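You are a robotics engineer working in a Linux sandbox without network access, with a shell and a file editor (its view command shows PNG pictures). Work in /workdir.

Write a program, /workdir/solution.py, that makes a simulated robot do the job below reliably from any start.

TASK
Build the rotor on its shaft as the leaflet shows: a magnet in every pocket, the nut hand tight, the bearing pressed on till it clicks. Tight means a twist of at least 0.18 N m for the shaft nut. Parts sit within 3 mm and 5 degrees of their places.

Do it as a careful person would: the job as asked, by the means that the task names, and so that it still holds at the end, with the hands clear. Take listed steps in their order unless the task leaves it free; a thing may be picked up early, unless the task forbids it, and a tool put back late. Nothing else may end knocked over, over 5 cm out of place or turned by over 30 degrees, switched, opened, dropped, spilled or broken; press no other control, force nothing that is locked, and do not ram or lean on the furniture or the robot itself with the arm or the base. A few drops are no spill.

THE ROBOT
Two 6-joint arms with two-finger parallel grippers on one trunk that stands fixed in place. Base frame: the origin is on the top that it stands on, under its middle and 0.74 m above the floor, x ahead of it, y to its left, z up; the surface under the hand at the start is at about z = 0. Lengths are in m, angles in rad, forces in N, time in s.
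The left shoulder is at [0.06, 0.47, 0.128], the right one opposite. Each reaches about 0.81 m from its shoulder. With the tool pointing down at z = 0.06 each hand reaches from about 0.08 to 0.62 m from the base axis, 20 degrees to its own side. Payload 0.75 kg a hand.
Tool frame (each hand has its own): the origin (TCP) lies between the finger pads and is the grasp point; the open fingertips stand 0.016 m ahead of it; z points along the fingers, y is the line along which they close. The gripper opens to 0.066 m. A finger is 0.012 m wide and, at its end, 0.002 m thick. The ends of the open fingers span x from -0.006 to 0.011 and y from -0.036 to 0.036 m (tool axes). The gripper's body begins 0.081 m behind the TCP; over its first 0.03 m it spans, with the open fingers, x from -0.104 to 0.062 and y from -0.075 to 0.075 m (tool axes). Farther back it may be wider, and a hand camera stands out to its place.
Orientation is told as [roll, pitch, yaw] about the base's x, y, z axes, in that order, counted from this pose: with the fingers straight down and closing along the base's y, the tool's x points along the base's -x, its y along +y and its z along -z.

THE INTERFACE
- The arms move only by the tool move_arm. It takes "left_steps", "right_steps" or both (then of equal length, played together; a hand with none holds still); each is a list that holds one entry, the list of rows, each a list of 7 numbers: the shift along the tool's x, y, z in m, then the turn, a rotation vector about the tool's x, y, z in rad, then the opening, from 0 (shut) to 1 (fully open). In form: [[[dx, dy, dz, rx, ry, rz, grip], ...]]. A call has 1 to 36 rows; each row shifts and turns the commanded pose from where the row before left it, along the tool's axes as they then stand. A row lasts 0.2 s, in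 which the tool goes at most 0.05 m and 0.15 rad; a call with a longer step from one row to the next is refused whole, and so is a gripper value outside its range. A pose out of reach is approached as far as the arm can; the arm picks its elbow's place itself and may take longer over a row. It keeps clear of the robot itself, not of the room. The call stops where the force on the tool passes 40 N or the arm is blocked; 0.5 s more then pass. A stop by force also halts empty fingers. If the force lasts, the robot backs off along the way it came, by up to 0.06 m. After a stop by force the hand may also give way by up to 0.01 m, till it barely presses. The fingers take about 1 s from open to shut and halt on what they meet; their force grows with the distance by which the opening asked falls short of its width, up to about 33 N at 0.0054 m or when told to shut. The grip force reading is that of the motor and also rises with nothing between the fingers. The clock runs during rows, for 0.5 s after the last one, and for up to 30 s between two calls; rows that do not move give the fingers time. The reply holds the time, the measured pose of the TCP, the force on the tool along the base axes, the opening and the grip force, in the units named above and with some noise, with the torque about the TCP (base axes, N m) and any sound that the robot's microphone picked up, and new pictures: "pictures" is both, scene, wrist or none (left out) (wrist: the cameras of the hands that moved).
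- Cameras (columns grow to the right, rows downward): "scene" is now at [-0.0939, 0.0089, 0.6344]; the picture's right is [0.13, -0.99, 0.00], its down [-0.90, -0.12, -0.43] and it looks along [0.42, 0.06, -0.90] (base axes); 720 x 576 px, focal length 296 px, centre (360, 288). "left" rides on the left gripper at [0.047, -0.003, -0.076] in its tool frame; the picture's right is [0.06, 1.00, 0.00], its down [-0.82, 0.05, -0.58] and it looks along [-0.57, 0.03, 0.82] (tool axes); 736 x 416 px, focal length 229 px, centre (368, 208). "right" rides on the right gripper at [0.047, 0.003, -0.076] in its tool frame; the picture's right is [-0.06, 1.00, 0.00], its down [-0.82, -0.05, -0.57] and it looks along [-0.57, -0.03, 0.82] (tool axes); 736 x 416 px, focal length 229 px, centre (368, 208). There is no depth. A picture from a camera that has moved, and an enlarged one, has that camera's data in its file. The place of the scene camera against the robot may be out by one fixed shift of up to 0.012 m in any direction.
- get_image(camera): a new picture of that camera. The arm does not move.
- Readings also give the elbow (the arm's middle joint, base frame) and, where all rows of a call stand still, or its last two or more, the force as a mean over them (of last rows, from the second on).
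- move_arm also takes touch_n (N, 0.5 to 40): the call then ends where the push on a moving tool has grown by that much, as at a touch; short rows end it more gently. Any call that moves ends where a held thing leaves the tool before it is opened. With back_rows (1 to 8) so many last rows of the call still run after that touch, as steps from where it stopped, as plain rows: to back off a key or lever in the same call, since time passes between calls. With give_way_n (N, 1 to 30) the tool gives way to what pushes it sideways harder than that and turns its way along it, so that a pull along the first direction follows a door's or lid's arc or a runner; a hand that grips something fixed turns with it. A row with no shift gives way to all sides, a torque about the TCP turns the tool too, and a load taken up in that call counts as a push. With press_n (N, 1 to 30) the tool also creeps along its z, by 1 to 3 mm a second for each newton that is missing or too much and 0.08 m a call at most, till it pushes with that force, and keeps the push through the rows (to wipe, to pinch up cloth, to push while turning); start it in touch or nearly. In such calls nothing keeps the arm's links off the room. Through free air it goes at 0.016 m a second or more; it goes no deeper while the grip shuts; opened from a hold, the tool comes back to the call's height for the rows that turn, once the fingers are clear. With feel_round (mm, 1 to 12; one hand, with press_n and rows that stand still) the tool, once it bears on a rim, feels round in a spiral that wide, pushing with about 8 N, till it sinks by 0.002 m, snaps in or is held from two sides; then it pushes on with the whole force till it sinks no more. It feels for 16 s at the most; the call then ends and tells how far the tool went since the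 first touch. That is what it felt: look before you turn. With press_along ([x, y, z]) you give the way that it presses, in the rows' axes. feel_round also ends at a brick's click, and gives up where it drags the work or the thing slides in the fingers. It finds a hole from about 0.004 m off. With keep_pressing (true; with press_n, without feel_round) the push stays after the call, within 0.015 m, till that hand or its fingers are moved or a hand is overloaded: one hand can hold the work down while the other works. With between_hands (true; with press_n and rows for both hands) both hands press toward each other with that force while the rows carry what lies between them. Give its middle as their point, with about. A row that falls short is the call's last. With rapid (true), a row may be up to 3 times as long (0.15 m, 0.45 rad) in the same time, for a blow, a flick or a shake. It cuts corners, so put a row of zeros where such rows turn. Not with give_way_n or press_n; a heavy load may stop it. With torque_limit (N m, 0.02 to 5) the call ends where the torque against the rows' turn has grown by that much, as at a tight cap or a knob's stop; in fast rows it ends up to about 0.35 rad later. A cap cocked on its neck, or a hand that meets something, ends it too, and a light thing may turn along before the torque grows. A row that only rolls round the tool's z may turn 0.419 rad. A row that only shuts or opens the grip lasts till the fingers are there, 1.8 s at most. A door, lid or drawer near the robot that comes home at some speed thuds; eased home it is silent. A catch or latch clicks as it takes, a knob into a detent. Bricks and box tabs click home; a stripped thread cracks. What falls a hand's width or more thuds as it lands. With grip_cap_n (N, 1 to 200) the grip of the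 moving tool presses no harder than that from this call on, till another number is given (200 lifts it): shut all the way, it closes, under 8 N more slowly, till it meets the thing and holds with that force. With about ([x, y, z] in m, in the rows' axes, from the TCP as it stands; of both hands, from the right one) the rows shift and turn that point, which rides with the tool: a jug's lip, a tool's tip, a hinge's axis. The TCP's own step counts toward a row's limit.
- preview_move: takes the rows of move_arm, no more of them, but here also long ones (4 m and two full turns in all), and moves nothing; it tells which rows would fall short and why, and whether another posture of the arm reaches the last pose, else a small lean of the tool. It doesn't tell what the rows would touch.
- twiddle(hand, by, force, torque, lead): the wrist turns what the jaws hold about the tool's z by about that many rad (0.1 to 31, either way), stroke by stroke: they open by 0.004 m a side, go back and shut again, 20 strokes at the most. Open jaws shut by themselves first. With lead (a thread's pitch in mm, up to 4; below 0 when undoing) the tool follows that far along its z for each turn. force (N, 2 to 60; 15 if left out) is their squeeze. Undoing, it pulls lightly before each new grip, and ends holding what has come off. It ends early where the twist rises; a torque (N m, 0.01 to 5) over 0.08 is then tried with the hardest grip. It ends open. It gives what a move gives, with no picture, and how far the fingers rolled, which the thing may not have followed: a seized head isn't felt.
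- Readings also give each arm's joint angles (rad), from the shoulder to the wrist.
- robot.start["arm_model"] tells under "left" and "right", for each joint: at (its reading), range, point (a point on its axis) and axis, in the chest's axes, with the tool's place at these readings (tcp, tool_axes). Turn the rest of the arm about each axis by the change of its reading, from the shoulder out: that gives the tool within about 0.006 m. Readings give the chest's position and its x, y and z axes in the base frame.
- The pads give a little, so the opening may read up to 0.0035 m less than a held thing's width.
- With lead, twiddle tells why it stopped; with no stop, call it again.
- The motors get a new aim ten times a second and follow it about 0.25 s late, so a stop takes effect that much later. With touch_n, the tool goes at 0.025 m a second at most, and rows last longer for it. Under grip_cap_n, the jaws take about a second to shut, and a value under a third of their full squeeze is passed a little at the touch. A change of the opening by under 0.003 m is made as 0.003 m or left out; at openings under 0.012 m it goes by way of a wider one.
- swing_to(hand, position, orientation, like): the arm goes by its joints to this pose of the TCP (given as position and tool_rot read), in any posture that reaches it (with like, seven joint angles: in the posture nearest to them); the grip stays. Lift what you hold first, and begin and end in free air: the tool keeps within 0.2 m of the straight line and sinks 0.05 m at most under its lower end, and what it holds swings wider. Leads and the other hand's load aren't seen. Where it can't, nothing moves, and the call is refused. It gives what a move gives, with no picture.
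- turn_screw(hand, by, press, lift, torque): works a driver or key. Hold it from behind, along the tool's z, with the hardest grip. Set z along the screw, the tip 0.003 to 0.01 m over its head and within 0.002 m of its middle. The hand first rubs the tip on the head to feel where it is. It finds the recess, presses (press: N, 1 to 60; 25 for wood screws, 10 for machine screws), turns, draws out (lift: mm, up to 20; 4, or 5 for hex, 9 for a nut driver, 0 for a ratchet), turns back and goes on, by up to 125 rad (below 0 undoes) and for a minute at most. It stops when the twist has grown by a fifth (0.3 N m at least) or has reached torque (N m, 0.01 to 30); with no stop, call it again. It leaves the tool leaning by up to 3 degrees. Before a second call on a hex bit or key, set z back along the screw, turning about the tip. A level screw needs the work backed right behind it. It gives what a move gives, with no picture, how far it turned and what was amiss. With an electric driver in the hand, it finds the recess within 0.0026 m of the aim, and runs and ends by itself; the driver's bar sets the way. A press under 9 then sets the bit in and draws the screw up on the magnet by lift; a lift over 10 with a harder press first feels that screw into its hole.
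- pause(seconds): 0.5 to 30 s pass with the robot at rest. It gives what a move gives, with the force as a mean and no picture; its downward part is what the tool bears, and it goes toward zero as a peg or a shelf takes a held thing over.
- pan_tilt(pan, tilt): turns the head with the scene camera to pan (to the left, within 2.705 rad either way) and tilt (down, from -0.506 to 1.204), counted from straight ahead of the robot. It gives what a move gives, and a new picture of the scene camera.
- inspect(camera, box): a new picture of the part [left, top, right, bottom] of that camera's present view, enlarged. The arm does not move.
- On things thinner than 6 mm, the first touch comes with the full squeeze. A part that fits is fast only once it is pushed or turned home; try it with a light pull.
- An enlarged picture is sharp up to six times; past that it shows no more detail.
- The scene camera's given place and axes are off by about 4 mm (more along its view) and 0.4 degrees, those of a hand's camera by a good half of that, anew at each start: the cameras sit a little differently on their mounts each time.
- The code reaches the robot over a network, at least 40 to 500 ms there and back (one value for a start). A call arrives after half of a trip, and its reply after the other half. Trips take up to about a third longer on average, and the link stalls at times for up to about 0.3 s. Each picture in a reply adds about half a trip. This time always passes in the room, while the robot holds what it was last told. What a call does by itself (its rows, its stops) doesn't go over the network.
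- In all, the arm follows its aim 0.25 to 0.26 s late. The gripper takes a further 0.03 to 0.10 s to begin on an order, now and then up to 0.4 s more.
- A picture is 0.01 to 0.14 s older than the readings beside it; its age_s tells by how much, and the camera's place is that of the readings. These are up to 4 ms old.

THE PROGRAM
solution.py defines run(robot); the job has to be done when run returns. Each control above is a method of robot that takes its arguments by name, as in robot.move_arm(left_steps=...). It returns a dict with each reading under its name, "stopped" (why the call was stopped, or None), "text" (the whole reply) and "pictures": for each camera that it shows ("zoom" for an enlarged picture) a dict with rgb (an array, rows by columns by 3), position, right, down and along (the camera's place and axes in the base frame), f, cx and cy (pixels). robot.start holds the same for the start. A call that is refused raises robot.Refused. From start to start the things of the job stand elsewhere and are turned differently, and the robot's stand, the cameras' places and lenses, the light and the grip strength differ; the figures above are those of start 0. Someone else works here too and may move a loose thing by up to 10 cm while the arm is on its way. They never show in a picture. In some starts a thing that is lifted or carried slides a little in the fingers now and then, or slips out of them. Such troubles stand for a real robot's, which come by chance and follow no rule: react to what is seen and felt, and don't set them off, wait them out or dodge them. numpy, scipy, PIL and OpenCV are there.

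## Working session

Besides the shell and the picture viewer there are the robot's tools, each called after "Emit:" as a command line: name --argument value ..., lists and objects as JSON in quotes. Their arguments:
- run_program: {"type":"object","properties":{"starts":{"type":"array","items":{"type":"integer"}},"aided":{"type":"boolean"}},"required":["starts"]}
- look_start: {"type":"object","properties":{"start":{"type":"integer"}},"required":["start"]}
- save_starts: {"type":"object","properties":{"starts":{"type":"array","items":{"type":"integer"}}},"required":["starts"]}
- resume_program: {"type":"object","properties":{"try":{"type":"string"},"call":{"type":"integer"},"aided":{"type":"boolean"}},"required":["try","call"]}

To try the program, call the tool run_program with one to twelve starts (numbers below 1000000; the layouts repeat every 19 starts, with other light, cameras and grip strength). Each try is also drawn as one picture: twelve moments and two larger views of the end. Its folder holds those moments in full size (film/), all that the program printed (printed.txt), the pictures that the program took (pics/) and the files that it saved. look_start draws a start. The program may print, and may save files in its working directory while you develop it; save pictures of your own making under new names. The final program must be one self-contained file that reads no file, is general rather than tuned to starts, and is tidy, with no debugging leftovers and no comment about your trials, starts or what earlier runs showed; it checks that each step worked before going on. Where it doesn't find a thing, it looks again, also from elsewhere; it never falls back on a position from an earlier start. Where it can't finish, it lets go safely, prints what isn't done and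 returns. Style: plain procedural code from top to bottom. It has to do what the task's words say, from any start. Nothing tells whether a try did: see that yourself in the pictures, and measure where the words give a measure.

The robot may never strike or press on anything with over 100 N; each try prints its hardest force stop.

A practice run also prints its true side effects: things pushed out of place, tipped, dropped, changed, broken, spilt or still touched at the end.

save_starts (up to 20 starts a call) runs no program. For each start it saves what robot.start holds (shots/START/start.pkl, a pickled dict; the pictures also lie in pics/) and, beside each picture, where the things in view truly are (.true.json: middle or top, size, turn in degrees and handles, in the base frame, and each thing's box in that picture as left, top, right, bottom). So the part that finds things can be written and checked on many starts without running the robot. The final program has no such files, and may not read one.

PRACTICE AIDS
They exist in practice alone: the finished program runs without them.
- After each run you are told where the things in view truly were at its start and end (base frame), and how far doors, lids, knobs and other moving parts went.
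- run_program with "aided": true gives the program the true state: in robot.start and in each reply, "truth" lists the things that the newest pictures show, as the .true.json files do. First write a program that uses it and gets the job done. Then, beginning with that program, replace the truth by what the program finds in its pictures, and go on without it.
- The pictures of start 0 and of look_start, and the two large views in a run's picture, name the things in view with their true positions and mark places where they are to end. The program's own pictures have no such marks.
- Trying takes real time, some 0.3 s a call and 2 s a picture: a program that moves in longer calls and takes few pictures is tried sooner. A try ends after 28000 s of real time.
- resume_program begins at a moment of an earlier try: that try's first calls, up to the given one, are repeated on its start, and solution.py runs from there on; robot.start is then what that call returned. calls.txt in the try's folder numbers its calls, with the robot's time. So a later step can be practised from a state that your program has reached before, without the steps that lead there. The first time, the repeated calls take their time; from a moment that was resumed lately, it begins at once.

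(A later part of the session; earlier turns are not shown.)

```bash
cd /workdir; cat dev/p5_look.py dev/p6_plan.py
```

```text
# ---------------------------------------------------------------- looking at the table


def scene_view(robot):
    """The table as one enlarged picture, put together from tiles."""
    whole = robot.get_image(camera="scene")["pictures"]["scene"]
    camera, size = camera_pose(whole), np.array(whole["rgb"].shape[1::-1])
    tile, pixels = size // 3, project(make_view(whole, camera), CELLS[:, None] + grid(CELL / 2, CELL / 2)).reshape(-1, 2)
    low, high = (np.clip(end, 0, size).astype(int) for end in (pixels.min(0) - 10, pixels.max(0)))
    rgb = cv2.resize(whole["rgb"], None, fx=3, fy=3, interpolation=cv2.INTER_CUBIC)
    for u in range(low[0], high[0], tile[0]):
        for v in range(low[1], high[1], tile[1]):
            corner = np.minimum((u, v), size - tile)
            zoom = robot.inspect(camera="scene", box=[*map(int, corner), *map(int, corner + tile)])["pictures"]["zoom"]
            rgb[3 * corner[1]:3 * (corner + tile)[1], 3 * corner[0]:3 * (corner + tile)[0]] = cv2.resize(zoom["rgb"], tuple(3 * tile))
    return make_view(dict(rgb=rgb, f=3 * whole["f"], cx=3 * whole["cx"], cy=3 * whole["cy"]), camera)


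def hide_sheets(view):
    """Hides the leaflet, whose drawings look like the parts, and other paper.
    Gives, for each sheet, the points of the table that it covers."""
    points = grid(0.7, 0.004) + (0.3, 0, 0)
    side = int(np.sqrt(len(points)))
    colours = sample(view.image, project(view, points).reshape(side, side, 2))
    against_table = colours / np.median(colours.reshape(-1, 3)[norm(points - (0.15, 0, 0)) < 0.25], 0)
    warmth = against_table[..., 0] / against_table[..., 2]
    white = (against_table[..., 0] > 1.12) & (warmth > 1.1) & (warmth < 1.3) | (colours.min(-1) > 240)
    white &= ((points[:, 0] > 0) & (points[:, 0] < 0.75) & (np.abs(points[:, 1]) < 0.6)).reshape(side, side)
    count, labels, stats, _ = cv2.connectedComponentsWithStats(white.astype(np.uint8))
    sheets = [points[labels.ravel() == k] for k in range(1, count) if stats[k, cv2.CC_STAT_AREA] > 500]
    for sheet in sheets:
        hide(view, sheet)
    return sheets


def coloured_like(view, part, T):
    """Discs and tray are yellow, the steel things are not."""
    pixels = project(view, apply(T, ring(0.6 * part.radius / MM, min(part.height / MM, 12), 24)[:, :3]))
    red, _, blue = sample(view.image, pixels[None])[0].T
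    return (np.median(red / blue) > 1.2) == (part is A_DISC or part is A_TRAY) or part is A_BEARING


def find_in_scene(view, part, count=1, rest=0.0):
    """The places of so many parts of a kind that lie at the height rest, or of fewer if they aren't all seen."""
    pixel = np.clip(part.radius / 14, 1.8 * MM, 4 * MM)
    found = locate(view, part, CELLS + rest * UP, CELL / 2, pixel, count + 5)
    return [T for share, T in found if share > 0.55 and coloured_like(view, part, T)][:count]


def hand_view(arm, centre=None, radius=None):
    """The hand camera's picture, or the enlarged part of it that shows a ball round the centre."""
    camera, lens = arm.tool @ arm.mount, arm.lens
    if centre is None:
        picture = arm.robot.get_image(camera=arm.name)["pictures"][arm.name]
    else:
        size = np.array(lens["rgb"].shape[1::-1])
        point = apply(inv(camera), centre)
        middle = point[:2] / point[2] * lens["f"] + (lens["cx"], lens["cy"])
        half = size / size[1] * np.clip(1.2 * radius * lens["f"] / point[2], size[1] / 12, size[1] / 2.1)
        middle = np.clip(middle, half, size - half)
        picture = arm.robot.inspect(camera=arm.name, box=[*map(int, middle - half), *map(int, middle + half)])["pictures"]["zoom"]
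    view = make_view(picture, camera)
    for solid in finger_solids(arm.gap):
        hide(view, apply(arm.tool, solid))
    return view


# ---------------------------------------------------------------- calibration


def measure_mount(arm):
    """Finds where the hand's camera truly sits, from its view of the fingers."""
    view = make_view(arm.robot.get_image(camera=arm.name)["pictures"][arm.name], arm.mount)
    edges = finger_edges(arm.gap)
    T = best_places(view, [pose()], edges, grid(0.009, 0.001, np.arange(-6, 7) * 0.002), 0.0008)[0]
    T = fit(view, T, edges, (5, 5, 5, 0.1, 0.1, 0.2), (2, 1.5, 1, 0.6, 0.5, 0.4))
    if support(view, T, edges)[0] < 0.8:
        return False
    arm.mount = inv(T) @ arm.mount
    return True


def sight_stand(view, stand, doubt):
    """The stand's pose as this view has it, if it is within doubt (m) of where it is expected."""
    edges = unshaded(view, stand, STAND_BASE, STAND_SOLIDS)
    shifts = grid(doubt, 0.002, np.linspace(-0.7, 0.7, 9) * doubt)
    T = best_places(view, turned(stand, range(-12, 13, 3)), thinned(edges, 90), shifts, 0.002)[0]
    T = fit(view, T, edges, (10, 10, 10, 5, 5, 5), (5, 4, 3, 2, 1.5, 1))
    results = []
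    for tilt in grid(9 * DEG, 3 * DEG):
        guess = nudged(T, np.r_[0, 0, 0, tilt])
        edges = unshaded(view, guess, STAND, STAND_SOLIDS)
        guess = fit(view, guess, edges, (10, 10, 10, 5, 5, 5), (4, 2.5, 1.5, 1, 0.6))
        results.append((*support(view, guess, edges), guess))
    share, seen, T = max(results, key=lambda entry: entry[0])
    return T if share > 0.72 and seen > 80 else None


def solve_offsets(arm, stand, sights):
    """Sets the joints' offsets so that all sights (joints, the stand in the tool's frame) agree."""
    def misses(x):
        arm.offsets, arm.shift = x[:6], x[6:]
        middle = pose((0, 0, 0.06))
        rows = [difference(true_pose(arm, joints) @ seen @ middle, stand @ middle) for joints, seen in sights]
        return np.r_[np.ravel(np.array(rows) / np.repeat([0.4 * MM, 0.2 * DEG], 3)), x[:6] / (3 * DEG), x[6:] / (8 * MM, 8 * MM, 2 * MM)]

    misses(least_squares(misses, np.r_[arm.offsets, arm.shift], x_scale=0.01, loss="soft_l1").x)
    arm.tool = true_pose(arm, arm.joints)


def calibrate(arm, stand):
    """Looks at the stand from several sides to learn how the arm's readings are off. Gives the views."""
    towards_arm = arm.points[1, :2] - stand[:2, 3]
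    beyond_reach = max(0, norm(towards_arm) - 0.55)
    sights, views, mounted = [], [], measure_mount(arm)
    for distance, height, side in [(0.06, 0.2, 0), (0.1, 0.17, 40), (0.11, 0.16, -20), (0.17, 0.11, 10), (0.09, 0.19, 20), (0.14, 0.14, -10)]:
        azimuth = np.arctan2(towards_arm[1], towards_arm[0]) - np.sign(towards_arm[1]) * side * DEG
        move(arm, hand_pose(stand[:3, 3] + rz(azimuth) @ (distance + beyond_reach, 0, height), azimuth + np.pi), rest=3)
        mounted = mounted or measure_mount(arm)
        view = hand_view(arm, stand[:3, 3] + 0.05 * UP, 0.08 if sights else 0.13)
        T = sight_stand(view, stand, 0.016 if sights else 0.05)
        if mounted and T is not None:
            sights.append((arm.joints, inv(arm.tool) @ T))
            view.camera = stand @ inv(T) @ view.camera
            views.append(view)
            solve_offsets(arm, stand, sights)
        if len(sights) == 4:
            break
    if len(sights) < 2:
        raise Trouble("the %s hand's camera does not find the shaft's stand" % arm.name)
    return views


def face_key(stand, views):
    """The stand's pose, turned so that its x points to the key: the dark stripe on the shaft."""
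    heights = np.linspace(55, 80, 12)
    shades = []
    for T in turned(stand, (0, 90, 180, 270)):
        seen = []
        for view in views:
            stripe, middle = (project(view, apply(T, cuboid([r], [0], heights))) for r in (8.6, 0))
            if unit(view.camera[:2, 3] - T[:2, 3]) @ T[:2, 0] > 0.15 and in_sight(view, stripe).all():
                seen.append(np.median(sample(view.image, stripe[None])) / np.percentile(sample(view.image, np.array([stripe, middle])), 90))
        shades.append(np.mean(seen) if seen else 0.8)
    return turned(stand, [90 * np.argmin(shades)])[0]


# ---------------------------------------------------------------- choosing hand and grasp


def filled(xs, ys, zs):
    return cuboid(*(np.linspace(low, high, int((high - low) / 10) + 2) for low, high in (xs, ys)), zs)


BODY = np.vstack([filled((-35, 35), (-75, 75), (-75, -112)), filled((30, 65), (-12, 12), (-72, -100)),
                  filled((-110, -30), (-24, 24), (-100, -150))])
POLE = np.vstack([cylinder(62, 0, 0), cylinder(62, 500, 500) - (0.175, 0, 0)])
ENOUGH = 0.003  # the least room that a pose has to leave


def on_rotor(job, P):
    return norm(P[:2, 3] - job.stand[:2, 3]) < A_STACK.radius and P[2, 3] > COLLAR - 0.005


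def fixed_solids(job):
    solids = [POLE, apply(job.stand, A_STAND.solid), apply(job.tray, A_TRAY.solid)]
    solids += [apply(job.stand, cylinder(4.5, 0, 15.2) + (x, y, 0)) for x, y in product((-0.043, 0.043), repeat=2)]
    solids += [apply(job.tray, cylinder(4.5, 0, 8) + (0, y, 0)) for y in (-0.081, 0.081)]
    solids += [np.vstack([cylinder(16, 0, 14), cylinder(6, 0, 21)]) + peg for peg in job.pegs]
    solids += [cylinder(85, 0, 200) + arm.points[0] * (1, 1, 0) for arm in job.arms]
    return solids + [np.vstack([sheet, sheet + (0.07, 0, 0.27)]) for sheet in job.sheets]


def obstacles(job, but=None):
    """The planes that bound each solid on the table, but for the part at that pose, and the rotor if it is there."""
    solids = fixed_solids(job)
    if but is None or not on_rotor(job, but):
        solids += [apply(job.stand, cylinder(*size)) for size in ((28, 0, 88), (16, 0, 111), (7, 0, 123))]
    for part in LOOSE:
        solids += [apply(P, part.solid) for P in job.lying[part.name] if P is not but and not on_rotor(job, P)]
    return [ConvexHull(points).equations for points in solids]


def clearance(solids, points):
    return min((points @ planes[:, :3].T + planes[:, 3]).max(1).min() for planes in solids)


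def room(arm, T, gap, solids):
    """How far the tool at this pose is from the nearest limit: a solid, the arm's reach, a joint's end."""
    corners = np.array(finger_solids(gap)).reshape(2, -1, 4, 3)
    fingers = apply(T, np.linspace(corners[:, :-1], corners[:, 1:], 4).reshape(-1, 3)) + 0.003 * UP
    body = apply(T, BODY)
    spare_turn = arm.limits[5, 1] - abs(roll(arm, T) - arm.offsets[5])
    if tilt(T) > 12 * DEG:
        joints = joints_for(arm, T)
        spare_turn = min(*(joints - arm.limits[:, 0]), *(arm.limits[:, 1] - joints), joints[4] - 0.3, 1.9 - abs(joints[3]))
    return min(clearance(solids, body), body[:, 2].min(), 3 * clearance(solids, fingers), spare_reach(arm, T), 0.1 * (spare_turn - 4 * DEG))


def merit(room_left):
    """More room is better, but beyond 25 mm hardly so."""
    return np.minimum(room_left, 0.025 + 0.05 * (room_left - 0.025))


def open_for(part):
    return min(part.width + 0.012, FULL_GAP)


def grasp_pose(part, P, turn):
    """The tool's pose to hold the part that is at P, turned so far about the part's axis."""
    return P @ pose(axes=rz(turn)) @ hand_pose((part.pad, 0, part.tips + TIPS), 0)


def grasp_turns(part):
    return np.arange(0, 360, part.period if part is A_NUT or part is A_MAGNET else 10) * DEG


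def rooms(job, arm, part, P, rise):
    """The room at P and on the way up from there, for each of the part's grasps."""
    solids = obstacles(job, P)
    tools = [grasp_pose(part, P, turn) for turn in grasp_turns(part)]
    return np.array([min(room(arm, T, open_for(part), solids), spare_reach(arm, shifted(T, rise * UP))) for T in tools])


def best_turn(job, arm, part, P, seat):
    """The grasp with the most room for taking the part and for mounting it, or else for taking it.
    Gives its turn, the room for taking and the room for both."""
    to_take = rooms(job, arm, part, P, 0.025)
    to_mount = rooms(job, arm, part, seat, 0.04 if part is A_MAGNET else SHAFT_TIP + 0.006 - seat[2, 3])
    both = np.minimum(to_take, to_mount if part.name in KEYED else to_mount.max())
    swings = np.abs([roll(arm, grasp_pose(part, P, turn)) - arm.joints[5] for turn in grasp_turns(part)])
    best = np.argmax(merit(both if both.max() > ENOUGH else to_take) - 0.0005 * swings)
    return grasp_turns(part)[best], to_take[best], both[best]


def choose(job, part, seat):
    """The hand and the part of this kind that suit each other best, and whether that hand can mount it at once."""
    options = []
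    for arm, P in product(job.arms, job.lying[part.name]):
        if lean(P) < 4 * DEG and not on_rotor(job, P):
            _, to_take, both = best_turn(job, arm, part, P, seat)
            options.append((both > ENOUGH, merit(both if both > ENOUGH else to_take), arm, P))
        else:
            options.append((False, plan_fetch(job, arm, part, P)[0] - 0.03, arm, P))
    at_once, _, arm, P = max(options, key=lambda option: option[:2])
    return arm, P, at_once


def free_spots(job, near):
    """Bare places on the table, the nearest first. Those that both hands reach come before the others."""
    solids = obstacles(job)
    spots = [spot for spot in grid(0.36, 0.02) + (0.2, 0, 0) if 0 < spot[0] < 0.42 and clearance(solids, spot[None] + 0.002 * UP) > 0.045]
    patches = sample(job.view.image, project(job.view, np.array(spots)[:, None] + grid(0.036, 0.004)))
    spots = np.array(spots)[np.ptp(patches, axis=1).max(1) < 0.3 * patches.mean((1, 2))]
    reach = np.array([min(spare_reach(arm, hand_pose(spot + 0.07 * UP, 0)) for arm in job.arms) for spot in spots])
    return spots[np.argsort(norm(spots - near * (1, 1, 0)) - 3 * np.minimum(reach, 0.01))]


def plan_put(job, arm, part, held, axes, gap, near, relay):
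    """The tool's pose to put the held part down at a free spot, with these axes but for a turn about
    the vertical, or None. With relay, both hands have to reach the spot."""
    solids, middle = obstacles(job), part.height / 2 * UP
    for spot in free_spots(job, near)[:120]:
        if relay and min(spare_reach(other, hand_pose(spot + 0.06 * UP, 0)) for other in job.arms) < 2 * ENOUGH:
            continue
        options = []
        for angle in np.arange(0, 360, 30) * DEG:
            P = pose(spot - rz(angle) @ axes @ middle, rz(angle) @ axes)
            T = shifted(P, -apply(P, part.solid)[:, 2].min() * UP) @ inv(held)
            options.append((merit(room(arm, T, gap, solids)) - 0.001 * abs(roll(arm, T)), T))
        worth, T = max(options, key=lambda option: option[0])
        if worth > 2 * ENOUGH:
            return T
    return None


def plan_fetch(job, arm, part, P):
    """How to grip a part that doesn't lie upright, if possible so that a turn about the fingers'
    closing line sets it up. Gives the worth, the tool's pose, the opening and the part's axes after that turn."""
    solids, corners, middle = obstacles(job, P), apply(P, part.solid), apply(P, part.height / 2 * UP)
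    lines = [P[:3, :3] @ rz(a * DEG)[:, 1] for a in range(0, 360, 90 if part is A_MAGNET else 30 if part is A_NUT else 10)]
    options = []
    for y in lines + [P[:3, 2], -P[:3, 2]] * (part.height < 0.05):
        slope, y = abs(y[2]), unit(y * (1, 1, 0))
        if slope > 0.5:
            continue
        x, gap = np.cross(UP, y), min(np.ptp(corners @ y) + 0.012, FULL_GAP)
        leaning = np.arctan2(P[:3, 2] @ x, P[2, 2]) if abs(P[:3, 2] @ y) < 0.5 else None
        for pitch in np.array([0, 40, -47]) * DEG:
            axes = rot(pitch * y) @ np.c_[x, y, -UP]
            T = pose(middle, axes) @ pose((-0.0035, 0, 0.006 - TIPS))
            lowest = min(apply(T, finger)[:, 2].min() for finger in finger_solids(gap))
            T = shifted(T, -axes[:, 2] * max(0, corners[:, 2].min() - 0.0003 - lowest) / np.cos(pitch))
            turns = [] if leaning is None else [turn for turn in leaning + np.pi * np.arange(-1, 2) if -53 * DEG < pitch + turn < 46 * DEG]
            if turns or pitch == 0:
                worth = merit(min(room(arm, shifted(T, -back * axes[:, 2]), gap, solids) for back in (0, 0.025)))
                worth += 0.03 * bool(turns and worth > 2 * ENOUGH) - 0.03 * slope - 0.005 * abs(pitch)
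                options.append((worth, T, gap, rot(turns[0] * y) @ P[:3, :3] if turns else P[:3, :3]))
    return max(options, key=lambda option: option[0])
```

```bash
cd /workdir; cat dev/p7_handle.py
```

```text
# ---------------------------------------------------------------- taking and putting down


def see_keyway(view, part, T):
    """The part's pose, turned so that its x points to its keyway."""
    options, scores = turned(T, np.arange(0, 360, part.period or 3)), []
    for P in options:
        offset, contrast, _, _ = measure(view, P, part.detail, 0.8 * MM)
        scores.append(np.sum(np.sqrt(contrast) * np.exp(-(offset / (0.5 * MM)) ** 2)))
    log('keyway', np.sort(scores)[::-1][:8] / len(part.detail))  #D
    return fit(view, options[np.argmax(scores)], np.vstack([part.outline, part.detail]), (1, 1, 1, 0.3, 0.3, 5), (1, 0.6, 0.5, 0.4))


def see_lying(arm, part, P, half):
    """The pose of the part that lies upright, if the hand's camera finds it within half of P."""
    view = hand_view(arm, P[:3, 3] + part.height / 2 * UP, max(part.radius, part.height / 2) + half)
    share, T = locate(view, part, [P[:3, 3]], half, max(0.001, part.radius / 25))[0]
    log('lying', part.name, '%.2f' % share, xyh(T), truth_of(part, T))  #D
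    if share < 0.6:
        return None
    if part.name in KEYED:
        return see_keyway(view, part, T)
    return min(turned(T, np.arange(0, 360, part.period or 10)), key=lambda Q: abs(wrap(heading(Q) - heading(P))))


def holds(arm, part):
    return abs(arm.gap + 0.0008 - part.width) < 0.003


def see_held(arm, part, held, just_taken=False):
    """The part's pose in the tool's frame. Just taken, it is at the height at which it lay; later it may have slid."""
    if not holds(arm, part):
        raise Slipped
    view = hand_view(arm, apply(arm.tool @ held, (0, 0, part.height / 2)), max(part.radius, part.height / 2) + 0.008)
    view.camera, view.hidden[:] = arm.mount, 0
    edges = part.outline if just_taken else np.vstack([part.outline, part.detail])
    if just_taken:
        doubt, changes = (2, 0.5, 0.5, 0.4, 0.4, 3), [(x, 0) for x in (0, 0.7, -0.7, 1.5, -1.5)]
    else:
        doubt, changes = (0.4, 0.5, 1.5, 0.5, 0.5, 1.5), [(0, z) for z in (0, 1.5, 3, 4.5, 6, 8, 10, -1.5, -3)]
    results = []
    for x, z in changes:
        T = fit(view, shifted(held, (x * MM, 0, z * MM)), edges, doubt, (1, 0.6, 0.5, 0.4))
        results.append((closeness(view, T, edges) - 0.02 * abs(x) - 0.01 * abs(z), T))
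    share, T = max(results, key=lambda entry: entry[0])
    log('held', part.name, '%.2f %.2f' % (share, support(view, T, edges)[0]), (difference(T, held) / U).round(1), 'in hand', T[:3, 3] / MM, 'at', xyh(arm.tool @ T), truth_of(part, arm.tool @ T))  #D
    return T if share > 0.3 else held


def use(job, arm):
    for other in job.arms:
        if other is not arm:
            park(other)


def forget(job, part, P):
    job.lying[part.name] = [Q for Q in job.lying[part.name] if Q is not P]


def let_go(arm, gap):
    """Opens to the gap and takes the hand up."""
    relax(arm)
    set_opening(arm, gap)
    move(arm, within_reach(arm, at_height(arm.tool, max(0.15, arm.tool[2, 3]))), 0.01)


def take(job, arm, part, P, seat):
    """Picks up the upright part that was seen at P. Gives its pose in the tool's frame, or None."""
    arm.opening, hover = open_for(part), max(0.075, P[2, 3] + part.height + 0.035)
    travel(arm, at_height(grasp_pose(part, P, best_turn(job, arm, part, P, seat)[0]), hover))
    forget(job, part, P)
    P = see_lying(arm, part, P, 0.008 if part is A_MAGNET else 0.02)
    if P is None:
        return None
    turn = best_turn(job, arm, part, P, seat)[0]
    above = shifted(grasp_pose(part, P, turn), (part.height - part.tips + 0.005) * UP)
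    if abs(roll(arm, above) - arm.joints[5]) > 25 * DEG:
        travel(arm, at_height(above, hover))
    else:
        move(arm, at_height(above, hover), rest=0, learn=False)
    move(arm, above, 0.01)
    settle(arm, above, (1, 2, 1), 4)
    P = see_lying(arm, part, P, 0.005)
    if P is None:
        return None
    grasp = grasp_pose(part, P, turn)
    if not glide(arm, grasp, 0.8):
        return None
    state(arm, 'settled', grasp)  #D
    set_opening(arm, 0)
    state(arm, 'shut', grasp)  #D
    if not holds(arm, part):
        return None
    held = inv(arm.tool) @ P
    held[1, 3] = 0
    held = see_held(arm, part, held, just_taken=True)
    move(arm, shifted(grasp, 0.025 * UP), 0.006, rest=1)
    return held


def put_down(job, arm, part, held, T, gap):
    """Lowers the tool to the pose and on till the part bears on the table, and lets go."""
    travel(arm, shifted(T, 0.03 * UP))
    move(arm, shifted(T, 0.012 * UP), 0.005)
    settle(arm, shifted(T, 0.012 * UP), (3, 2, 1), 3)
    if arm.gap < 0.002:
        raise Slipped
    for rise in np.arange(9, -10, -3) * MM:
        move(arm, shifted(T, rise * UP), 0.003, learn=False, rest=3)
        state(arm, 'put', shifted(T, rise * UP))  #D
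        if arm.tool[2, 3] - T[2, 3] > rise + 0.0045:
            break
    P = arm.tool @ held
    let_go(arm, gap)
    return shifted(P, -apply(P, part.solid)[:, 2].min() * UP)


def relay(job, arm, part, held):
    """Puts the upright part down where either hand can take it."""
    T = plan_put(job, arm, part, held, np.eye(3), open_for(part), arm.tool[:3, 3], relay=True)
    if T is None:
        raise Trouble("there is no room to pass the %s to the other hand" % part.name)
    P = put_down(job, arm, part, held, T, open_for(part))
    job.lying[part.name].append(pose(P[:3, 3], rz(heading(P))))
```

```bash
cd /workdir; cat dev/p8_mount.py dev/p9_run.py
```

```text
# ---------------------------------------------------------------- mounting


def wiggle(arm, T, radius, twist):
    """Presses toward the pose while circling round it and twisting to and fro."""
    path = []
    for s in np.linspace(0, 1, 24):
        a, r = 6 * np.pi * s, radius * min(1, 0.25 + s, 8 * (1 - s))
        path.append(joints_for(arm, nudged(T, np.array([r * np.cos(a), r * np.sin(a), 0, 0, 0, twist * np.sin(5 * np.pi * s)]))))
    drive(arm, path, learn=False)


def lower(arm, held, seat, step, wiggles):
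    """Takes the held part down to the seat, wiggling it where it catches. Gives how far above the seat it stays."""
    tries, height = 0, (arm.tool @ held)[2, 3]
    while height > seat[2, 3] + 0.0012:
        goal = max(seat[2, 3] - 0.003, height - step)
        move(arm, at_height(seat, goal) @ inv(held), 0.003, learn=False, rest=3)
        state(arm, 'lower %.1f' % (goal / MM), at_height(seat, goal) @ inv(held))  #D
        before, height = height, (arm.tool @ held)[2, 3]
        if height > seat[2, 3] + 0.0012 and before - height < 0.4 * (before - goal):
            if tries == wiggles or height < seat[2, 3] + 0.0025:
                break
            tries += 1
            wiggle(arm, at_height(seat, height - 0.005) @ inv(held), (0.8 + 0.6 * tries) * MM, (0.5 + tries) * DEG)
            state(arm, 'wiggled', at_height(seat, height - 0.005) @ inv(held))  #D
            height = (arm.tool @ held)[2, 3]
    log('reached', '%.1f' % (height / MM))  #D
    return height - seat[2, 3]


def turn_seat(job, arm, part, held, seat):
    """Of the seat's equal turns, the one that leaves the hand the most room."""
    solids = obstacles(job, seat)
    options = [seat] if part.name in KEYED else turned(seat, grasp_turns(part) / DEG)

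    def worth(S):
        tool = S @ inv(held)
        camera_outside = (S[:3, 3] - job.stand[:3, 3])[:2] @ tool[:2, 0] > 0.01
        return merit(room(arm, tool, open_for(part), solids)) + 0.02 * camera_outside

    return max(options, key=worth)


def slide_on(job, arm, part, held, seat):
    """Brings the part over the shaft's tip, takes it down as far as it goes, and lets go."""
    travel(arm, at_height(seat, SHAFT_TIP + 0.018) @ inv(held))
    held = see_held(arm, part, held)
    glide(arm, at_height(seat, SHAFT_TIP + 0.004) @ inv(held), 1)
    glide(arm, at_height(seat, 0.112 if part is A_BEARING else 0.101) @ inv(held), 0.6)
    state(arm, 'over', at_height(seat, 0.101) @ inv(held))  #D
    lower(arm, held, seat, 0.006, 4)
    let_go(arm, open_for(part))


def see_stack(job, arm, held=None):
    """The hand's view of the mounted stack, and the stack's pose in it."""
    stack = at_height(job.stand, STACK_FOOT)
    view = hand_view(arm, stack[:3, 3] + 0.025 * UP, 0.035)
    if held is not None:
        hide(view, apply(arm.tool @ held, A_MAGNET.solid), 5)
    hide(view, apply(job.stand, cylinder(8.3, 81, 122)), 3)
    T = fit(view, stack, STACK, (1.5, 1.5, 0.5, 0.2, 0.2, 3), (2, 1.5, 1, 0.6, 0.5, 0.4))
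    log('stack', '%.2f' % support(view, T, STACK)[0], xyh(T), truth_of(A_STACK, T))  #D
    return view, T if support(view, T, STACK)[0] > 0.6 else stack


def drop_in(job, arm, part, held, seat):
    """Sets the magnet into its pocket and lets go. Where it misses the pocket, it tries a little to the side."""
    in_stack = inv(at_height(job.stand, STACK_FOOT)) @ seat
    travel(arm, at_height(seat, STACK_TOP + 0.02) @ inv(held))
    for x, y in [(0, 0), (0, 0), (0.8, 0), (-0.8, 0), (0, 0.6), (0, -0.6), (1.6, 0), (-1.6, 0), (2.4, 0), (-2.4, 0)]:
        held = see_held(arm, part, held)
        pocket = see_stack(job, arm, held)[1] @ in_stack @ pose((x * MM, y * MM, 0))
        glide(arm, at_height(pocket, STACK_TOP + 0.002) @ inv(held), 0.5)
        state(arm, 'over', at_height(pocket, STACK_TOP + 0.002) @ inv(held))  #D
        if lower(arm, held, at_height(pocket, STACK_TOP - 0.01), 0.005, 1) < 0.005:
            let_go(arm, open_for(part))
            return
        move(arm, at_height(seat, STACK_TOP + 0.02) @ inv(held), 0.005)
    relay(job, arm, part, held)


def see_on_shaft(job, arm, part, low, high):
    """The part's pose, if it is on the shaft between these heights."""
    view = hand_view(arm, job.stand[:3, 3] + (low + high + part.height) / 2 * UP, part.radius + 0.008 + (high - low) / 4)
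    edges = np.vstack([part.outline, part.detail]) if part is A_NUT else part.outline
    poses = turned(job.stand, np.arange(0, part.period or 1, 4))
    fits = []
    for z in np.arange(low, high, 0.008):
        T = best_places(view, poses, thinned(edges, 110), grid(0.001, 0.001, z + np.arange(-2, 8) * MM), 0.0006)[0]
        fits.append(fit(view, T, edges, (0.5, 0.5, 2, 0.5, 0.5, 5), (1.2, 0.8, 0.5, 0.4)))
    T = max(fits, key=lambda T: closeness(view, T, edges))
    hide(view, apply(job.stand, cylinder(8.3 if T[2, 3] < 0.085 else 6.3, (T[2, 3] + part.height) / MM, 122)), 3)
    log('on shaft', part.name, '%.2f %.2f' % (closeness(view, T, edges), support(view, T, edges)[0]), xyh(T), truth_of(part, T))  #D
    return T if support(view, T, edges)[0] > 0.6 else None


def pocket_is_filled(job, arm, seat):
    """A magnet's end is as light as the stack's top, an empty pocket is dark."""
    view, stack = see_stack(job, arm)
    pocket = stack @ inv(at_height(job.stand, STACK_FOOT)) @ seat
    inside, around = (np.median(sample(view.image, project(view, apply(pocket, cuboid(xs, np.arange(-6, 7), [32])))[None]))
                      for xs in ((-1.5, 0, 1.5), (-4.2, 4)))
    log('pocket', '%.0f %.0f' % (inside, around), ['%.2f' % closeness(view, shifted(pocket, z * MM * UP), MAGNET_HEAD[:52]) for z in (0, 1, 2, 4, 8, 16)])  #D
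    return inside > 0.85 * around


def is_seated(job, arm, part, seat):
    """Looks from above whether the part is in its place. One that stays higher on the shaft is noted as lying there."""
    if part is A_MAGNET:
        return pocket_is_filled(job, arm, seat)
    P = see_on_shaft(job, arm, part, seat[2, 3] - 0.002, 0.112)
    if P is not None and P[2, 3] > seat[2, 3] + 0.003:
        job.lying[part.name].append(P)
        return False
    return P is not None


# ---------------------------------------------------------------- tightening the nut and pressing the bearing

TIGHT = 0.32  # N m, leaving the joint's friction and a margin over the 0.18 that is asked


def twist(arm):
    return arm.reply[arm.name + "_ft_torque"][2]


def rolled(arm, T, angle):
    """The pose, turned about its own z so that the last joint reads this angle."""
    return T @ pose(axes=rz(angle - joints_for(arm, T)[5]))


def roll_range(job, arm):
    """The widest range of the last joint in which the hand has room to turn on the nut."""
    solids, start = obstacles(job, at_height(job.stand, NUT_SEAT)), over_shaft(job, NUT_SEAT)
    angles = np.arange(-165, 166, 5) * DEG
    free = [min(room(arm, T, open_for(A_NUT), solids), spare_reach(arm, at_height(T, 0.14))) > ENOUGH
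            for T in (rolled(arm, start, angle) for angle in angles)]
    ends = np.flatnonzero(np.diff(np.r_[False, free, False])).reshape(-1, 2)
    first, last = ends[np.diff(ends).argmax()] if len(ends) else (0, 1)
    return angles[first], angles[last - 1]


def over_shaft(job, z):
    """The tool's pose with its fingertips at this height on the shaft's axis."""
    return hand_pose(job.stand[:3, 3] + (z + TIPS) * UP, 0)


def grip_nut(job, arm, z, low):
    """Grips the nut, whose underside is at z, by its flats, with the last joint as near to low as may be."""
    nut = see_on_shaft(job, arm, A_NUT, z - 0.002, z + 0.002)
    grasp = over_shaft(job, z + 0.0025)
    flats = arm.joints[5] if nut is None else joints_for(arm, hand_pose(grasp[:3, 3], heading(nut)))[5]
    grasp = rolled(arm, grasp, low + (flats - low) % (60 * DEG))
    move(arm, at_height(grasp, max(arm.tool[2, 3] - 0.001, grasp[2, 3])), learn=False)
    if arm.tool[2, 3] > grasp[2, 3] + 0.003:
        glide(arm, grasp, 1)
    settle(arm, grasp, (1.5, 1.2, 2), 6)
    set_opening(arm, 0)
    state(arm, 'gripped', grasp)  #D
    return holds(arm, A_NUT)


def tighten(arm, T, high):
    """Turns on in small steps as long as the nut resists. Tells whether it is tight."""
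    goal = arm.joints[5]
    for step in range(30):
        goal += 0.03
        if goal > high + 0.1 or not holds(arm, A_NUT) or step > 3 and twist(arm) < 0.09:
            return False
        drive(arm, [joints_for(arm, rolled(arm, T, goal))], rest=3, learn=False)
        log('tighten', 'j6 %.1f' % (arm.joints[5] / DEG), twist(arm), arm.gap)  #D
        if twist(arm) > TIGHT or twist(arm) > 0.8 * TIGHT and arm.gap > A_NUT.width - 0.0003:
            return True
    return False


def screw_down(job):
    """Runs the nut down stroke by stroke and tightens it."""
    arm = max(job.arms, key=lambda arm: np.ptp(roll_range(job, arm)) + (arm is job.last))
    low, high = roll_range(job, arm)
    use(job, arm)
    arm.opening, z = open_for(A_NUT), THREAD_START
    if norm(arm.tool[:2, 3] - job.stand[:2, 3]) > 0.02:
        travel(arm, rolled(arm, over_shaft(job, 0.135), low))
    for stroke in range(int(70 / max(high - low - 30 * DEG, 0.5))):
        tight = False
        if grip_nut(job, arm, z, low):
            while not tight and arm.joints[5] < high - 0.1 and holds(arm, A_NUT):
                start, T = arm.joints[5], over_shaft(job, z + 0.0025 - 0.002 * (z > THREAD_START - PITCH))
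                angles = np.arange(start, high, 0.14 if z > NUT_SEAT + 0.002 else 0.06)[1:31]
                path = [joints_for(arm, rolled(arm, shifted(T, -PITCH * (a - start) / (2 * np.pi) * UP), a)) for a in angles]
                free = len(path) > 0 and drive(arm, path, learn=False, torque_limit=0.16) and twist(arm) < 0.12
                z = max(NUT_SEAT, z - PITCH * (arm.joints[5] - start) / (2 * np.pi))
                state(arm, 'turned %.0f z %.1f twist %.2f' % ((arm.joints[5] - start) / DEG, z / MM, twist(arm)), rolled(arm, over_shaft(job, z + 0.0025), arm.joints[5]))  #D
                tight = not free and tighten(arm, over_shaft(job, z + 0.0025), high)
        relax(arm)
        set_opening(arm, open_for(A_NUT))
        if tight:
            let_go(arm, open_for(A_NUT))
            nut = see_on_shaft(job, arm, A_NUT, NUT_SEAT - 0.002, THREAD_START)
            if nut is not None and nut[2, 3] > NUT_SEAT + 0.003:
                raise Trouble("the nut binds before it is down")
            return
    raise Trouble("the nut does not get tight")


def press_home(job):
    """Presses on the bearing's inner ring with the fingertips, harder and harder, till it clicks."""
    on_top = over_shaft(job, BEARING_CATCH + A_BEARING.height)
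    solids = obstacles(job, at_height(job.stand, BEARING_SEAT))
    options = [(arm, T @ pose((-0.0035, 0, 0))) for arm in job.arms for T in turned(on_top, range(0, 360, 20))]
    arm, T = max(options, key=lambda pair: merit(room(*pair, 0.044, solids)) + 0.01 * (pair[0] is job.last) - 0.002 * abs(roll(*pair) - pair[0].joints[5]))
    use(job, arm)
    for _ in range(3):
        travel(arm, shifted(T, 0.02 * UP))
        set_opening(arm, 0.0145)
        settle(arm, shifted(T, 0.02 * UP), (1, 2, 1), 4)
        glide(arm, shifted(T, 0.002 * UP), 0.6)
        clicked = False
        for force in range(6, 35, 4):
            pressed = push(arm, T, force)
            state(arm, 'push %d' % force, T)  #D
            clicked = "snap" in arm.reply["text"] or "click" in arm.reply["text"]
            if clicked or not pressed:
                break
        let_go(arm, 0.0145)
        set_opening(arm, open_for(A_BEARING))
        P = see_on_shaft(job, arm, A_BEARING, BEARING_SEAT - 0.002, 0.112)
        if clicked or P is not None and P[2, 3] < (BEARING_SEAT + BEARING_CATCH) / 2 - 0.0003:
            return
    raise Trouble("the bearing does not click")


# ---------------------------------------------------------------- the job


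def survey(job):
    """Looks at the table from the head, with the arms out of the way."""
    for arm in job.arms:
        park(arm)
    job.robot.pan_tilt(pan=0.0, tilt=1.15)
    view = scene_view(job.robot)
    job.sheets = hide_sheets(view)
    return view


def prepare(job):
    job.view = view = survey(job)
    stand = find_in_scene(view, A_STAND)[0]
    stand = pose((*stand[:2, 3], 0), rz(heading(stand)))
    job.tray = find_in_scene(view, A_TRAY)[0]
    job.tray = pose((*job.tray[:2, 3], 0), rz(heading(job.tray)))
    job.lying = {part.name: find_in_scene(view, part) for part in (A_STACK, A_NUT, A_BEARING)}
    job.lying["disc"] = find_in_scene(view, A_DISC, 2, PEG)
    job.lying["magnet"] = [job.tray @ T for T in TRAY_SLOTS]
    job.pegs = [P[:3, 3] * (1, 1, 0) for P in job.lying["disc"]]
    views = []
    for arm in job.arms[::-1]:
        use(job, arm)
        views += calibrate(arm, stand)
    job.stand = face_key(stand, views)


def bring(job, part, place):
    """Takes a part of this kind to its place on the stand."""
    seat = job.stand @ place
    for _ in range(12):
        if not job.lying[part.name]:
            raise Trouble("lost")
        arm, P, at_once = choose(job, part, seat)
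        job.last = arm
        use(job, arm)
        held = take(job, arm, part, P, seat)
        if held is None:
            raise Trouble("not taken")
        if not at_once:
            relay(job, arm, part, held)
            continue
        (drop_in if part is A_MAGNET else slide_on)(job, arm, part, held, turn_seat(job, arm, part, held, seat))
        if is_seated(job, arm, part, seat):
            return
        raise Trouble("not seated")
    raise Trouble("the %s does not get to its place" % part.name)


STEPS = [("first disc", bring, A_DISC, pose(COLLAR * UP)),
         ("stack", bring, A_STACK, pose(STACK_FOOT * UP)),
         *(("magnet %d" % (k + 1), bring, A_MAGNET, pose(STACK_FOOT * UP) @ pocket) for k, pocket in enumerate(POCKETS)),
         ("second disc", bring, A_DISC, pose(STACK_TOP * UP)),
         ("nut", bring, A_NUT, pose(THREAD_START * UP)),
         ("tightening the nut", screw_down),
         ("bearing", bring, A_BEARING, pose(BEARING_CATCH * UP)),
         ("pressing the bearing", press_home)]


def build(job):
    while job.steps:
        _, action, *details = job.steps[0]
        log('=====', job.steps[0][0], 'checkpoint', DBG.n); checkpoint(job)  #D
        action(job, *details)
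        job.steps.pop(0)
    for arm in job.arms:
        park(arm)


def run(robot):
    job = SimpleNamespace(robot=robot, arms=[make_arm(robot, name) for name in ("left", "right")], steps=list(STEPS))
    try:
        prepare(job)
        build(job)
    except Slipped:  #D
        log('SLIPPED', job.steps[0][0], [xyh(a.tool) for a in job.arms]); robot.pause(seconds=2); print('slipped', job.steps[0][0]); survey(job); log('truth', DBG.truth)  #D
    except Trouble as trouble:
        print("Not done:", ", ".join(step[0] for step in job.steps), "-", trouble)
```

```bash
cd /workdir; cat dev/debug.py dev/exp.sh dev/lg.sh dev/show.py dev/lib.py; cat tmp/t13.py; ls shots | head -40
```

```text
# ================================================================ DEBUG
import pickle, time, functools, os
from PIL import Image
np.set_printoptions(precision=2, suppress=True, linewidth=220)
U = np.repeat([MM, DEG], 3)
DBG = SimpleNamespace(log=open('log.txt', 'w'), n=0, robot=None, views=[], t=0.0, p=0)
def log(*a):
    print('[%3d %5.0fs]' % (DBG.n, DBG.t), *a, file=DBG.log); DBG.log.flush()
def xyh(T):
    return None if T is None else np.r_[T[:3, 3] / MM, heading(T) / DEG, lean(T) / DEG].round(1)
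class Spy:
    def __init__(s, robot):
        s._r = robot; s.start = robot.start; s.Refused = robot.Refused
    def __getattr__(s, name):
        f = getattr(s._r, name)
        def g(**kw):
            DBG.n += 1
            r = f(**kw)
            if name in ('inspect', 'get_image', 'pan_tilt') or r.get('pictures'):
                META.setdefault('pics', {})[DBG.n] = DBG.p; DBG.p += len(r['pictures'])
            DBG.t = r.get('time_s', DBG.t); DBG.truth = r.get('truth', getattr(DBG, 'truth', None))
            extra = [l for l in r.get('text', '').split('\n') if not l.startswith(('time_s', 'left_', 'right_', 'chest', 'head', 'stops so far', 'truth', 'left joints', 'right joints'))]
            if name not in ('inspect', 'get_image') and (extra or r.get('stopped')): log('   >>', name, extra or r.get('stopped'))
            return r
        return g
def wrapped(name):
    def deco(w):
        f = globals()[name]
        globals()[name] = functools.wraps(f)(lambda *a, **k: w(f, *a, **k))
    return deco
@wrapped('make_view')
def _(f, picture, camera):
    v = f(picture, camera); v.n = DBG.n; v.pic = {k: picture[k] for k in ('f', 'cx', 'cy')}; v.items = []; v.arm = None
    DBG.views.append(v)
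    if len(DBG.views) > 3: flush(DBG.views.pop(0))
    return v
@wrapped('hand_view')
def _(f, arm, *a, **k):
    v = f(arm, *a, **k); v.arm = dict(tool=arm.tool.copy(), gap=arm.gap, mount=arm.mount.copy(), name=arm.name); return v
@wrapped('support')
def _(f, view, T, edges):
    r = f(view, T, edges)
    if hasattr(view, 'items'): view.items.append((r, T, edges))
    return r
META = {}
def flush(v):
    best = {}
    for r, T, e in v.items:
        key = (len(e) // 30, tuple(np.round(T[:2, 3] / 0.03)))
        if key not in best or r[0] > best[key][0][0]: best[key] = (r, T, e)
    items = sorted(best.values(), key=lambda x: -x[0][0])[:12]
    META[v.n] = dict(camera=v.camera, pic=v.pic, arm=v.arm, items=[(r, T, e.astype(np.float32)) for r, T, e in items])
    if v.image.shape[1] > 1000: Image.fromarray(np.clip(v.image ** 2 / 255, 0, 255).astype(np.uint8)).save('scene_%03d.jpg' % v.n, quality=95)
@wrapped('find_in_scene')
def _(f, view, part, *a, **k):
    t = time.process_time(); r = f(view, part, *a, **k); log('scene', part.name, [xyh(T) for T in r], '%.1fs' % (time.process_time() - t)); return r
@wrapped('locate')
def _(f, view, part, *a, **k):
    r = f(view, part, *a, **k); log('  locate', part.name, ['%.2f %s' % (s, xyh(T)[:4]) for s, T in r[:4]]); return r
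@wrapped('solve_offsets')
def _(f, arm, stand, sights):
    before = difference(true_pose(arm, sights[-1][0]) @ sights[-1][1], stand) / U
    f(arm, stand, sights); log('calib', arm.name, 'miss', before, 'offsets', arm.offsets / DEG, arm.shift / MM)
@wrapped('face_key')
def _(f, stand, views):
    r = f(stand, views); log('stand', xyh(r)); return r
def state(arm, tag, T=None):
    r = arm.reply
    log('  ', tag, 'z %.1f' % (arm.tool[2, 3] / MM), '' if T is None else (difference(arm.tool, T) / U).round(1), 'F', r.get(arm.name + '_mean force', r.get(arm.name + '_wrist_force')), 'gap %.1f' % (arm.gap / MM))
@wrapped('drive')
def _(f, arm, path, rest=2, learn=True, **k):
    q0, a0, lag = arm.joints.copy(), inverse(arm, arm.aim), arm.lag.copy()
    r = f(arm, path, rest, learn, **k)
    META.setdefault('drives', []).append(dict(n=DBG.n, arm=arm.name, q0=q0, a0=a0, goal=path[-1], rows=len(path), aim=inverse(arm, arm.aim), q1=arm.joints.copy(), lag=lag, learn=learn, done=r, gap=arm.gap, J=forward(arm, arm.joints)[1], w=np.r_[arm.reply.get(arm.name + '_mean force', arm.reply[arm.name + '_wrist_force']), arm.reply[arm.name + '_ft_torque']]))
    return r
RESUME = None
def checkpoint(job, extra=None):
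    arms = [{k: v for k, v in vars(a).items() if k not in ('robot', 'reply')} for a in job.arms]
    rest = {k: v for k, v in vars(job).items() if k not in ('robot', 'arms', 'steps', 'last', 'view')}
    vf = os.path.abspath('view_%d.pkl' % job.view.n)
    if not os.path.exists(vf): pickle.dump(SimpleNamespace(**dict(vars(job.view), items=[], image=job.view.image.astype(np.float16))), open(vf, 'wb'))
    extra = dict(view=os.path.basename(vf), last=getattr(getattr(job, 'last', None), 'name', None))
    pickle.dump(dict(arms=arms, rest=rest, left=len(job.steps), n=DBG.n, extra=extra), open('ck_%d.pkl' % DBG.n, 'wb'))
def truth_of(part, T):
    ts = [t for t in (getattr(DBG, 'truth', None) or []) if part.name in t['name']]
    if not ts: return ''
    c = apply(T, (0, 0, part.height / 2)); t = min(ts, key=lambda t: norm(np.array(t['centre']) - c))
    return 'TRUE %s %s' % (np.round(np.array(t['centre']) * 1000).astype(int), t['yaw'])
@wrapped('run')
def _(f, robot):
    global prepare, make_arm
    spy = Spy(robot)
    if RESUME:
        ck = pickle.load(open(RESUME, 'rb')); DBG.n = ck['n']
        def make_arm(robot, name):
            a = SimpleNamespace(robot=robot, **[a for a in ck['arms'] if a['name'] == name][0]); a.reply = robot.start; return a
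        def prepare(job):
            vars(job).update(ck['rest']); job.steps = job.steps[-ck['left']:]
            job.view = pickle.load(open(os.path.dirname(RESUME) + '/' + ck['extra']['view'], 'rb')); job.view.image = job.view.image.astype(np.float32)
            job.last = ([a for a in job.arms if a.name == ck['extra']['last']] + [None])[0]
    try:
        f(spy)
    finally:
        for v in DBG.views: flush(v)
        pickle.dump(META, open('meta.pkl', 'wb'))
#!/bin/bash
# usage: exp.sh CKRUN CK RUN CALL file   (experiment from any call; aim from the drives of RUN)
cd /workdir
dev/build.sh $1 $2
cat >> solution.py <<F
def sync(job):
    M = pickle.load(open('/workdir/runs/$3/meta.pkl', 'rb')); DBG.n = $4
    for arm in job.arms:
        ds = [d for d in M['drives'] if d['arm'] == arm.name and d['n'] <= $4]
        if ds: arm.aim = forward(arm, ds[-1]['aim'])[0]; arm.lag = ds[-1]['lag']
        take_readings(arm, job.robot.start)
        arm.opening = arm.gap
F
cat $5 >> solution.py
python3 -m py_compile solution.py
#!/bin/bash
# usage: lg.sh run from-pattern [lines] [width]
grep -v "locate\|calib\|\] scene\|keyway" /workdir/runs/$1/log.txt | sed -n "/$2/,\$p" | sed 's/  */ /g' | cut -c1-${4:-170} | head -${3:-60}
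# usage: show.py run n1 n2 ... (call numbers) [-c cols] [-s scale] [-r raw]
exec(open('/workdir/dev/lib.py').read())
import argparse
ap=argparse.ArgumentParser();ap.add_argument('run');ap.add_argument('ns',nargs='*',type=int);ap.add_argument('-c',type=int,default=3);ap.add_argument('-s',type=float,default=0.7);ap.add_argument('-r',action='store_true');ap.add_argument('-o',default='/workdir/tmp/m.png');ap.add_argument('-k',type=int,default=3)
a=ap.parse_args()
run=a.run if a.run.startswith('runs') else 'runs/'+a.run
M=pickle.load(open(run+'/meta.pkl','rb'))
files=sorted(f for f in glob.glob(run+'/pics/*.png') if not f.split('/')[-1].startswith('000'))
P=M.get('pics',{})
ims=[]
for n in a.ns:
    m=M[n]
    f=run+'/scene_%03d.jpg'%n
    if not glob.glob(f): f=files[P[n]]
    rgb=np.array(Image.open(f).convert('RGB'))
    v=make_view(dict(rgb=rgb,**m['pic']),m['camera'])
    im=draw(v,[] if a.r else [(T,e.astype(float)) for r,T,e in m['items'][:a.k]])
    cv2.putText(im,'%d '%n+' '.join('%.2f'%r[0] for r,T,e in m['items'][:a.k]),(5,22),0,0.7,(255,255,0),2)
    ims.append(cv2.resize(im,(int(736*a.s),int(416*a.s)) if im.shape[1]<1000 else (int(720*a.s*2),int(576*a.s*2)),interpolation=cv2.INTER_AREA))
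while len(ims)%a.c: ims.append(ims[-1]*0)
Image.fromarray(np.vstack([np.hstack(ims[k:k+a.c]) for k in range(0,len(ims),a.c)])).save(a.o)
import sys, pickle, glob, json, time
from PIL import Image
for _f in ('p1_geom','p2_models','p3_vision','dbg'):
    exec(open('/workdir/dev/%s.py'%_f).read())
np.set_printoptions(precision=2, suppress=True, linewidth=200)
def load(path):
    d=json.load(open(path+'.json'))
    for k in ('position','right','down','along'): d[k]=np.array(d[k])
    d['rgb']=np.array(Image.open(path+'.png').convert('RGB'))
    return d
def tool_pose(r,h):
    return pose(r[h+'_position'],Rotation.from_euler('xyz',r[h+'_tool_rot']).as_matrix()@FINGERS_DOWN)
def sweep(run):
    L=pickle.load(open(run+'/log.pkl','rb'))
    files=sorted(f[:-4] for f in glob.glob(run+'/pics/*.png') if not f.split('/')[-1].startswith('000'))
    out=[];k=0;last=None
    for t,r,p in L:
        if 'left_position' in r: last=r
        for c in p:
            out.append((t,c,files[k],last,r));k+=1
    return out

_M={}
def view_of(run,n):
    run='/workdir/runs/'+run
    if run not in _M: _M[run]=pickle.load(open(run+'/meta.pkl','rb')),sorted(f for f in glob.glob(run+'/pics/*.png') if not f.split('/')[-1].startswith('000'))
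    M,files=_M[run]; m=M[n]
    f=run+'/scene_%03d.jpg'%n
    if not glob.glob(f): f=files[M['pics'][n]]
    v=make_view(dict(rgb=np.array(Image.open(f).convert('RGB')),**m['pic']),m['camera'])
    if m['arm']:
        keep=v.camera; v.camera=m['arm']['mount']
        for s in finger_solids(m['arm']['gap']): hide(v,s)
        v.camera=keep
    return v,m
U=np.repeat([MM,DEG],3)
def xyh(T): return np.r_[T[:3, 3] / MM, heading(T) / DEG, lean(T) / DEG].round(1)
exec(open('/workdir/dev/lib.py').read())
import re
def hole(corners_or_none,r,hw,d,zt,zb):
    K=[(r-0.3,-hw),(d,-hw),(d,hw),(r-0.3,hw)]
    key=np.vstack([chain(K,zt,0.5,'near',-YELLOW),chain(K,zb,0.5,'far',-YELLOW)])
    bore=np.vstack([ring(r,zt,30,'near',-YELLOW,arc=(25,335)),ring(r,zb,30,'far',-YELLOW,arc=(25,335))])
    return key,bore
cases=[]
for run in ['021_start2','021_start6','021_start8']:
    for l in open('runs/%s/log.txt'%run):
        m=re.match(r'\[ *(\d+).*(lying|held) disc.*TRUE \[.*\] (\S+)',l)
        if m: cases.append((run,int(m[1]),m[2],float(m[3])-90))
V=[]
for run,n,k,yaw in cases:
    v,m=view_of(run,n); T=max(m['items'],key=lambda i:i[0][0])[1]
    tool=m['arm']['tool']
    if k=='held': v.hidden[:]=0; v.camera=tool@m['arm']['mount']; T=tool@T
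    V.append((v,T,yaw,run,n,k))
def ev(r,hw,d,zt,zb,show=False):
    key,bore=hole(None,r,hw,d,zt,zb); E=np.vstack([DISC_RIM,bore,key]); out=[]
    for v,T,yaw,run,n,k in V:
        T0=pose(T[:3,3],rz(yaw*DEG))
        T1=fit(v,T0,E,(1,1,2,0.3,0.3,5),(1,.7,.5,.4,.4))
        ob,cb,_,_=measure(v,T1,bore,0.6*MM)
        out.append((wrap(heading(T1)-yaw*DEG)/DEG,closeness(v,T1,key),closeness(v,T1,bore),closeness(v,T1,DISC_RIM),np.median(ob[cb>3])/MM,T1[2,3]/MM))
        if show: print(run,n,k,np.array(out[-1]),(T1[:3,3]-T[:3,3])/MM)
    o=np.array(out); return np.r_[o[:,0].mean(),o[:,0].std(),o[:,1:5].mean(0)]

p=np.array([8.33,2.9,11.0,5.6,0.4]); sc=lambda p:(lambda r:r[2]+r[3])(ev(*p)); best=sc(p)
for step in (0.15,0.07):
  for it in range(2):
    for k in range(5):
        for sg in (1,-1):
            q=p.copy(); q[k]+=sg*step; b=sc(q)
            if b>best: p,best=q,b
print(p,ev(*p))
key,bore=hole(None,*p)
for v,T,yaw,run,n,k in V:
    T=fit(v,T,np.vstack([DISC_RIM,bore]),(1,1,2,0.3,0.3,5),(1,.7,.5,.4))
    options=turned(T,np.arange(0,360,2)); scores=[]
    for P in options:
        o,c,_,_=measure(v,P,key,0.6*MM); scores.append(np.sum(np.sqrt(c)*np.exp(-(o/(0.35*MM))**2))/max(len(o),1))
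    scores=np.array(scores); b=scores.argmax(); far=np.abs(wrap((np.arange(180)-b)*2*DEG))>10*DEG
    T=fit(v,options[b],np.vstack([DISC_RIM,bore,key]),(1,1,1,0.3,0.3,5),(0.6,.5,.4))
    print(run,n,k,'%.1f'%(wrap(heading(T)-yaw*DEG)/DEG),'%.2f %.2f'%(scores[b],scores[far].max()))
0
1
10
11
12
13
14
15
16
17
18
2
3
4
5
6
7
8
9
```

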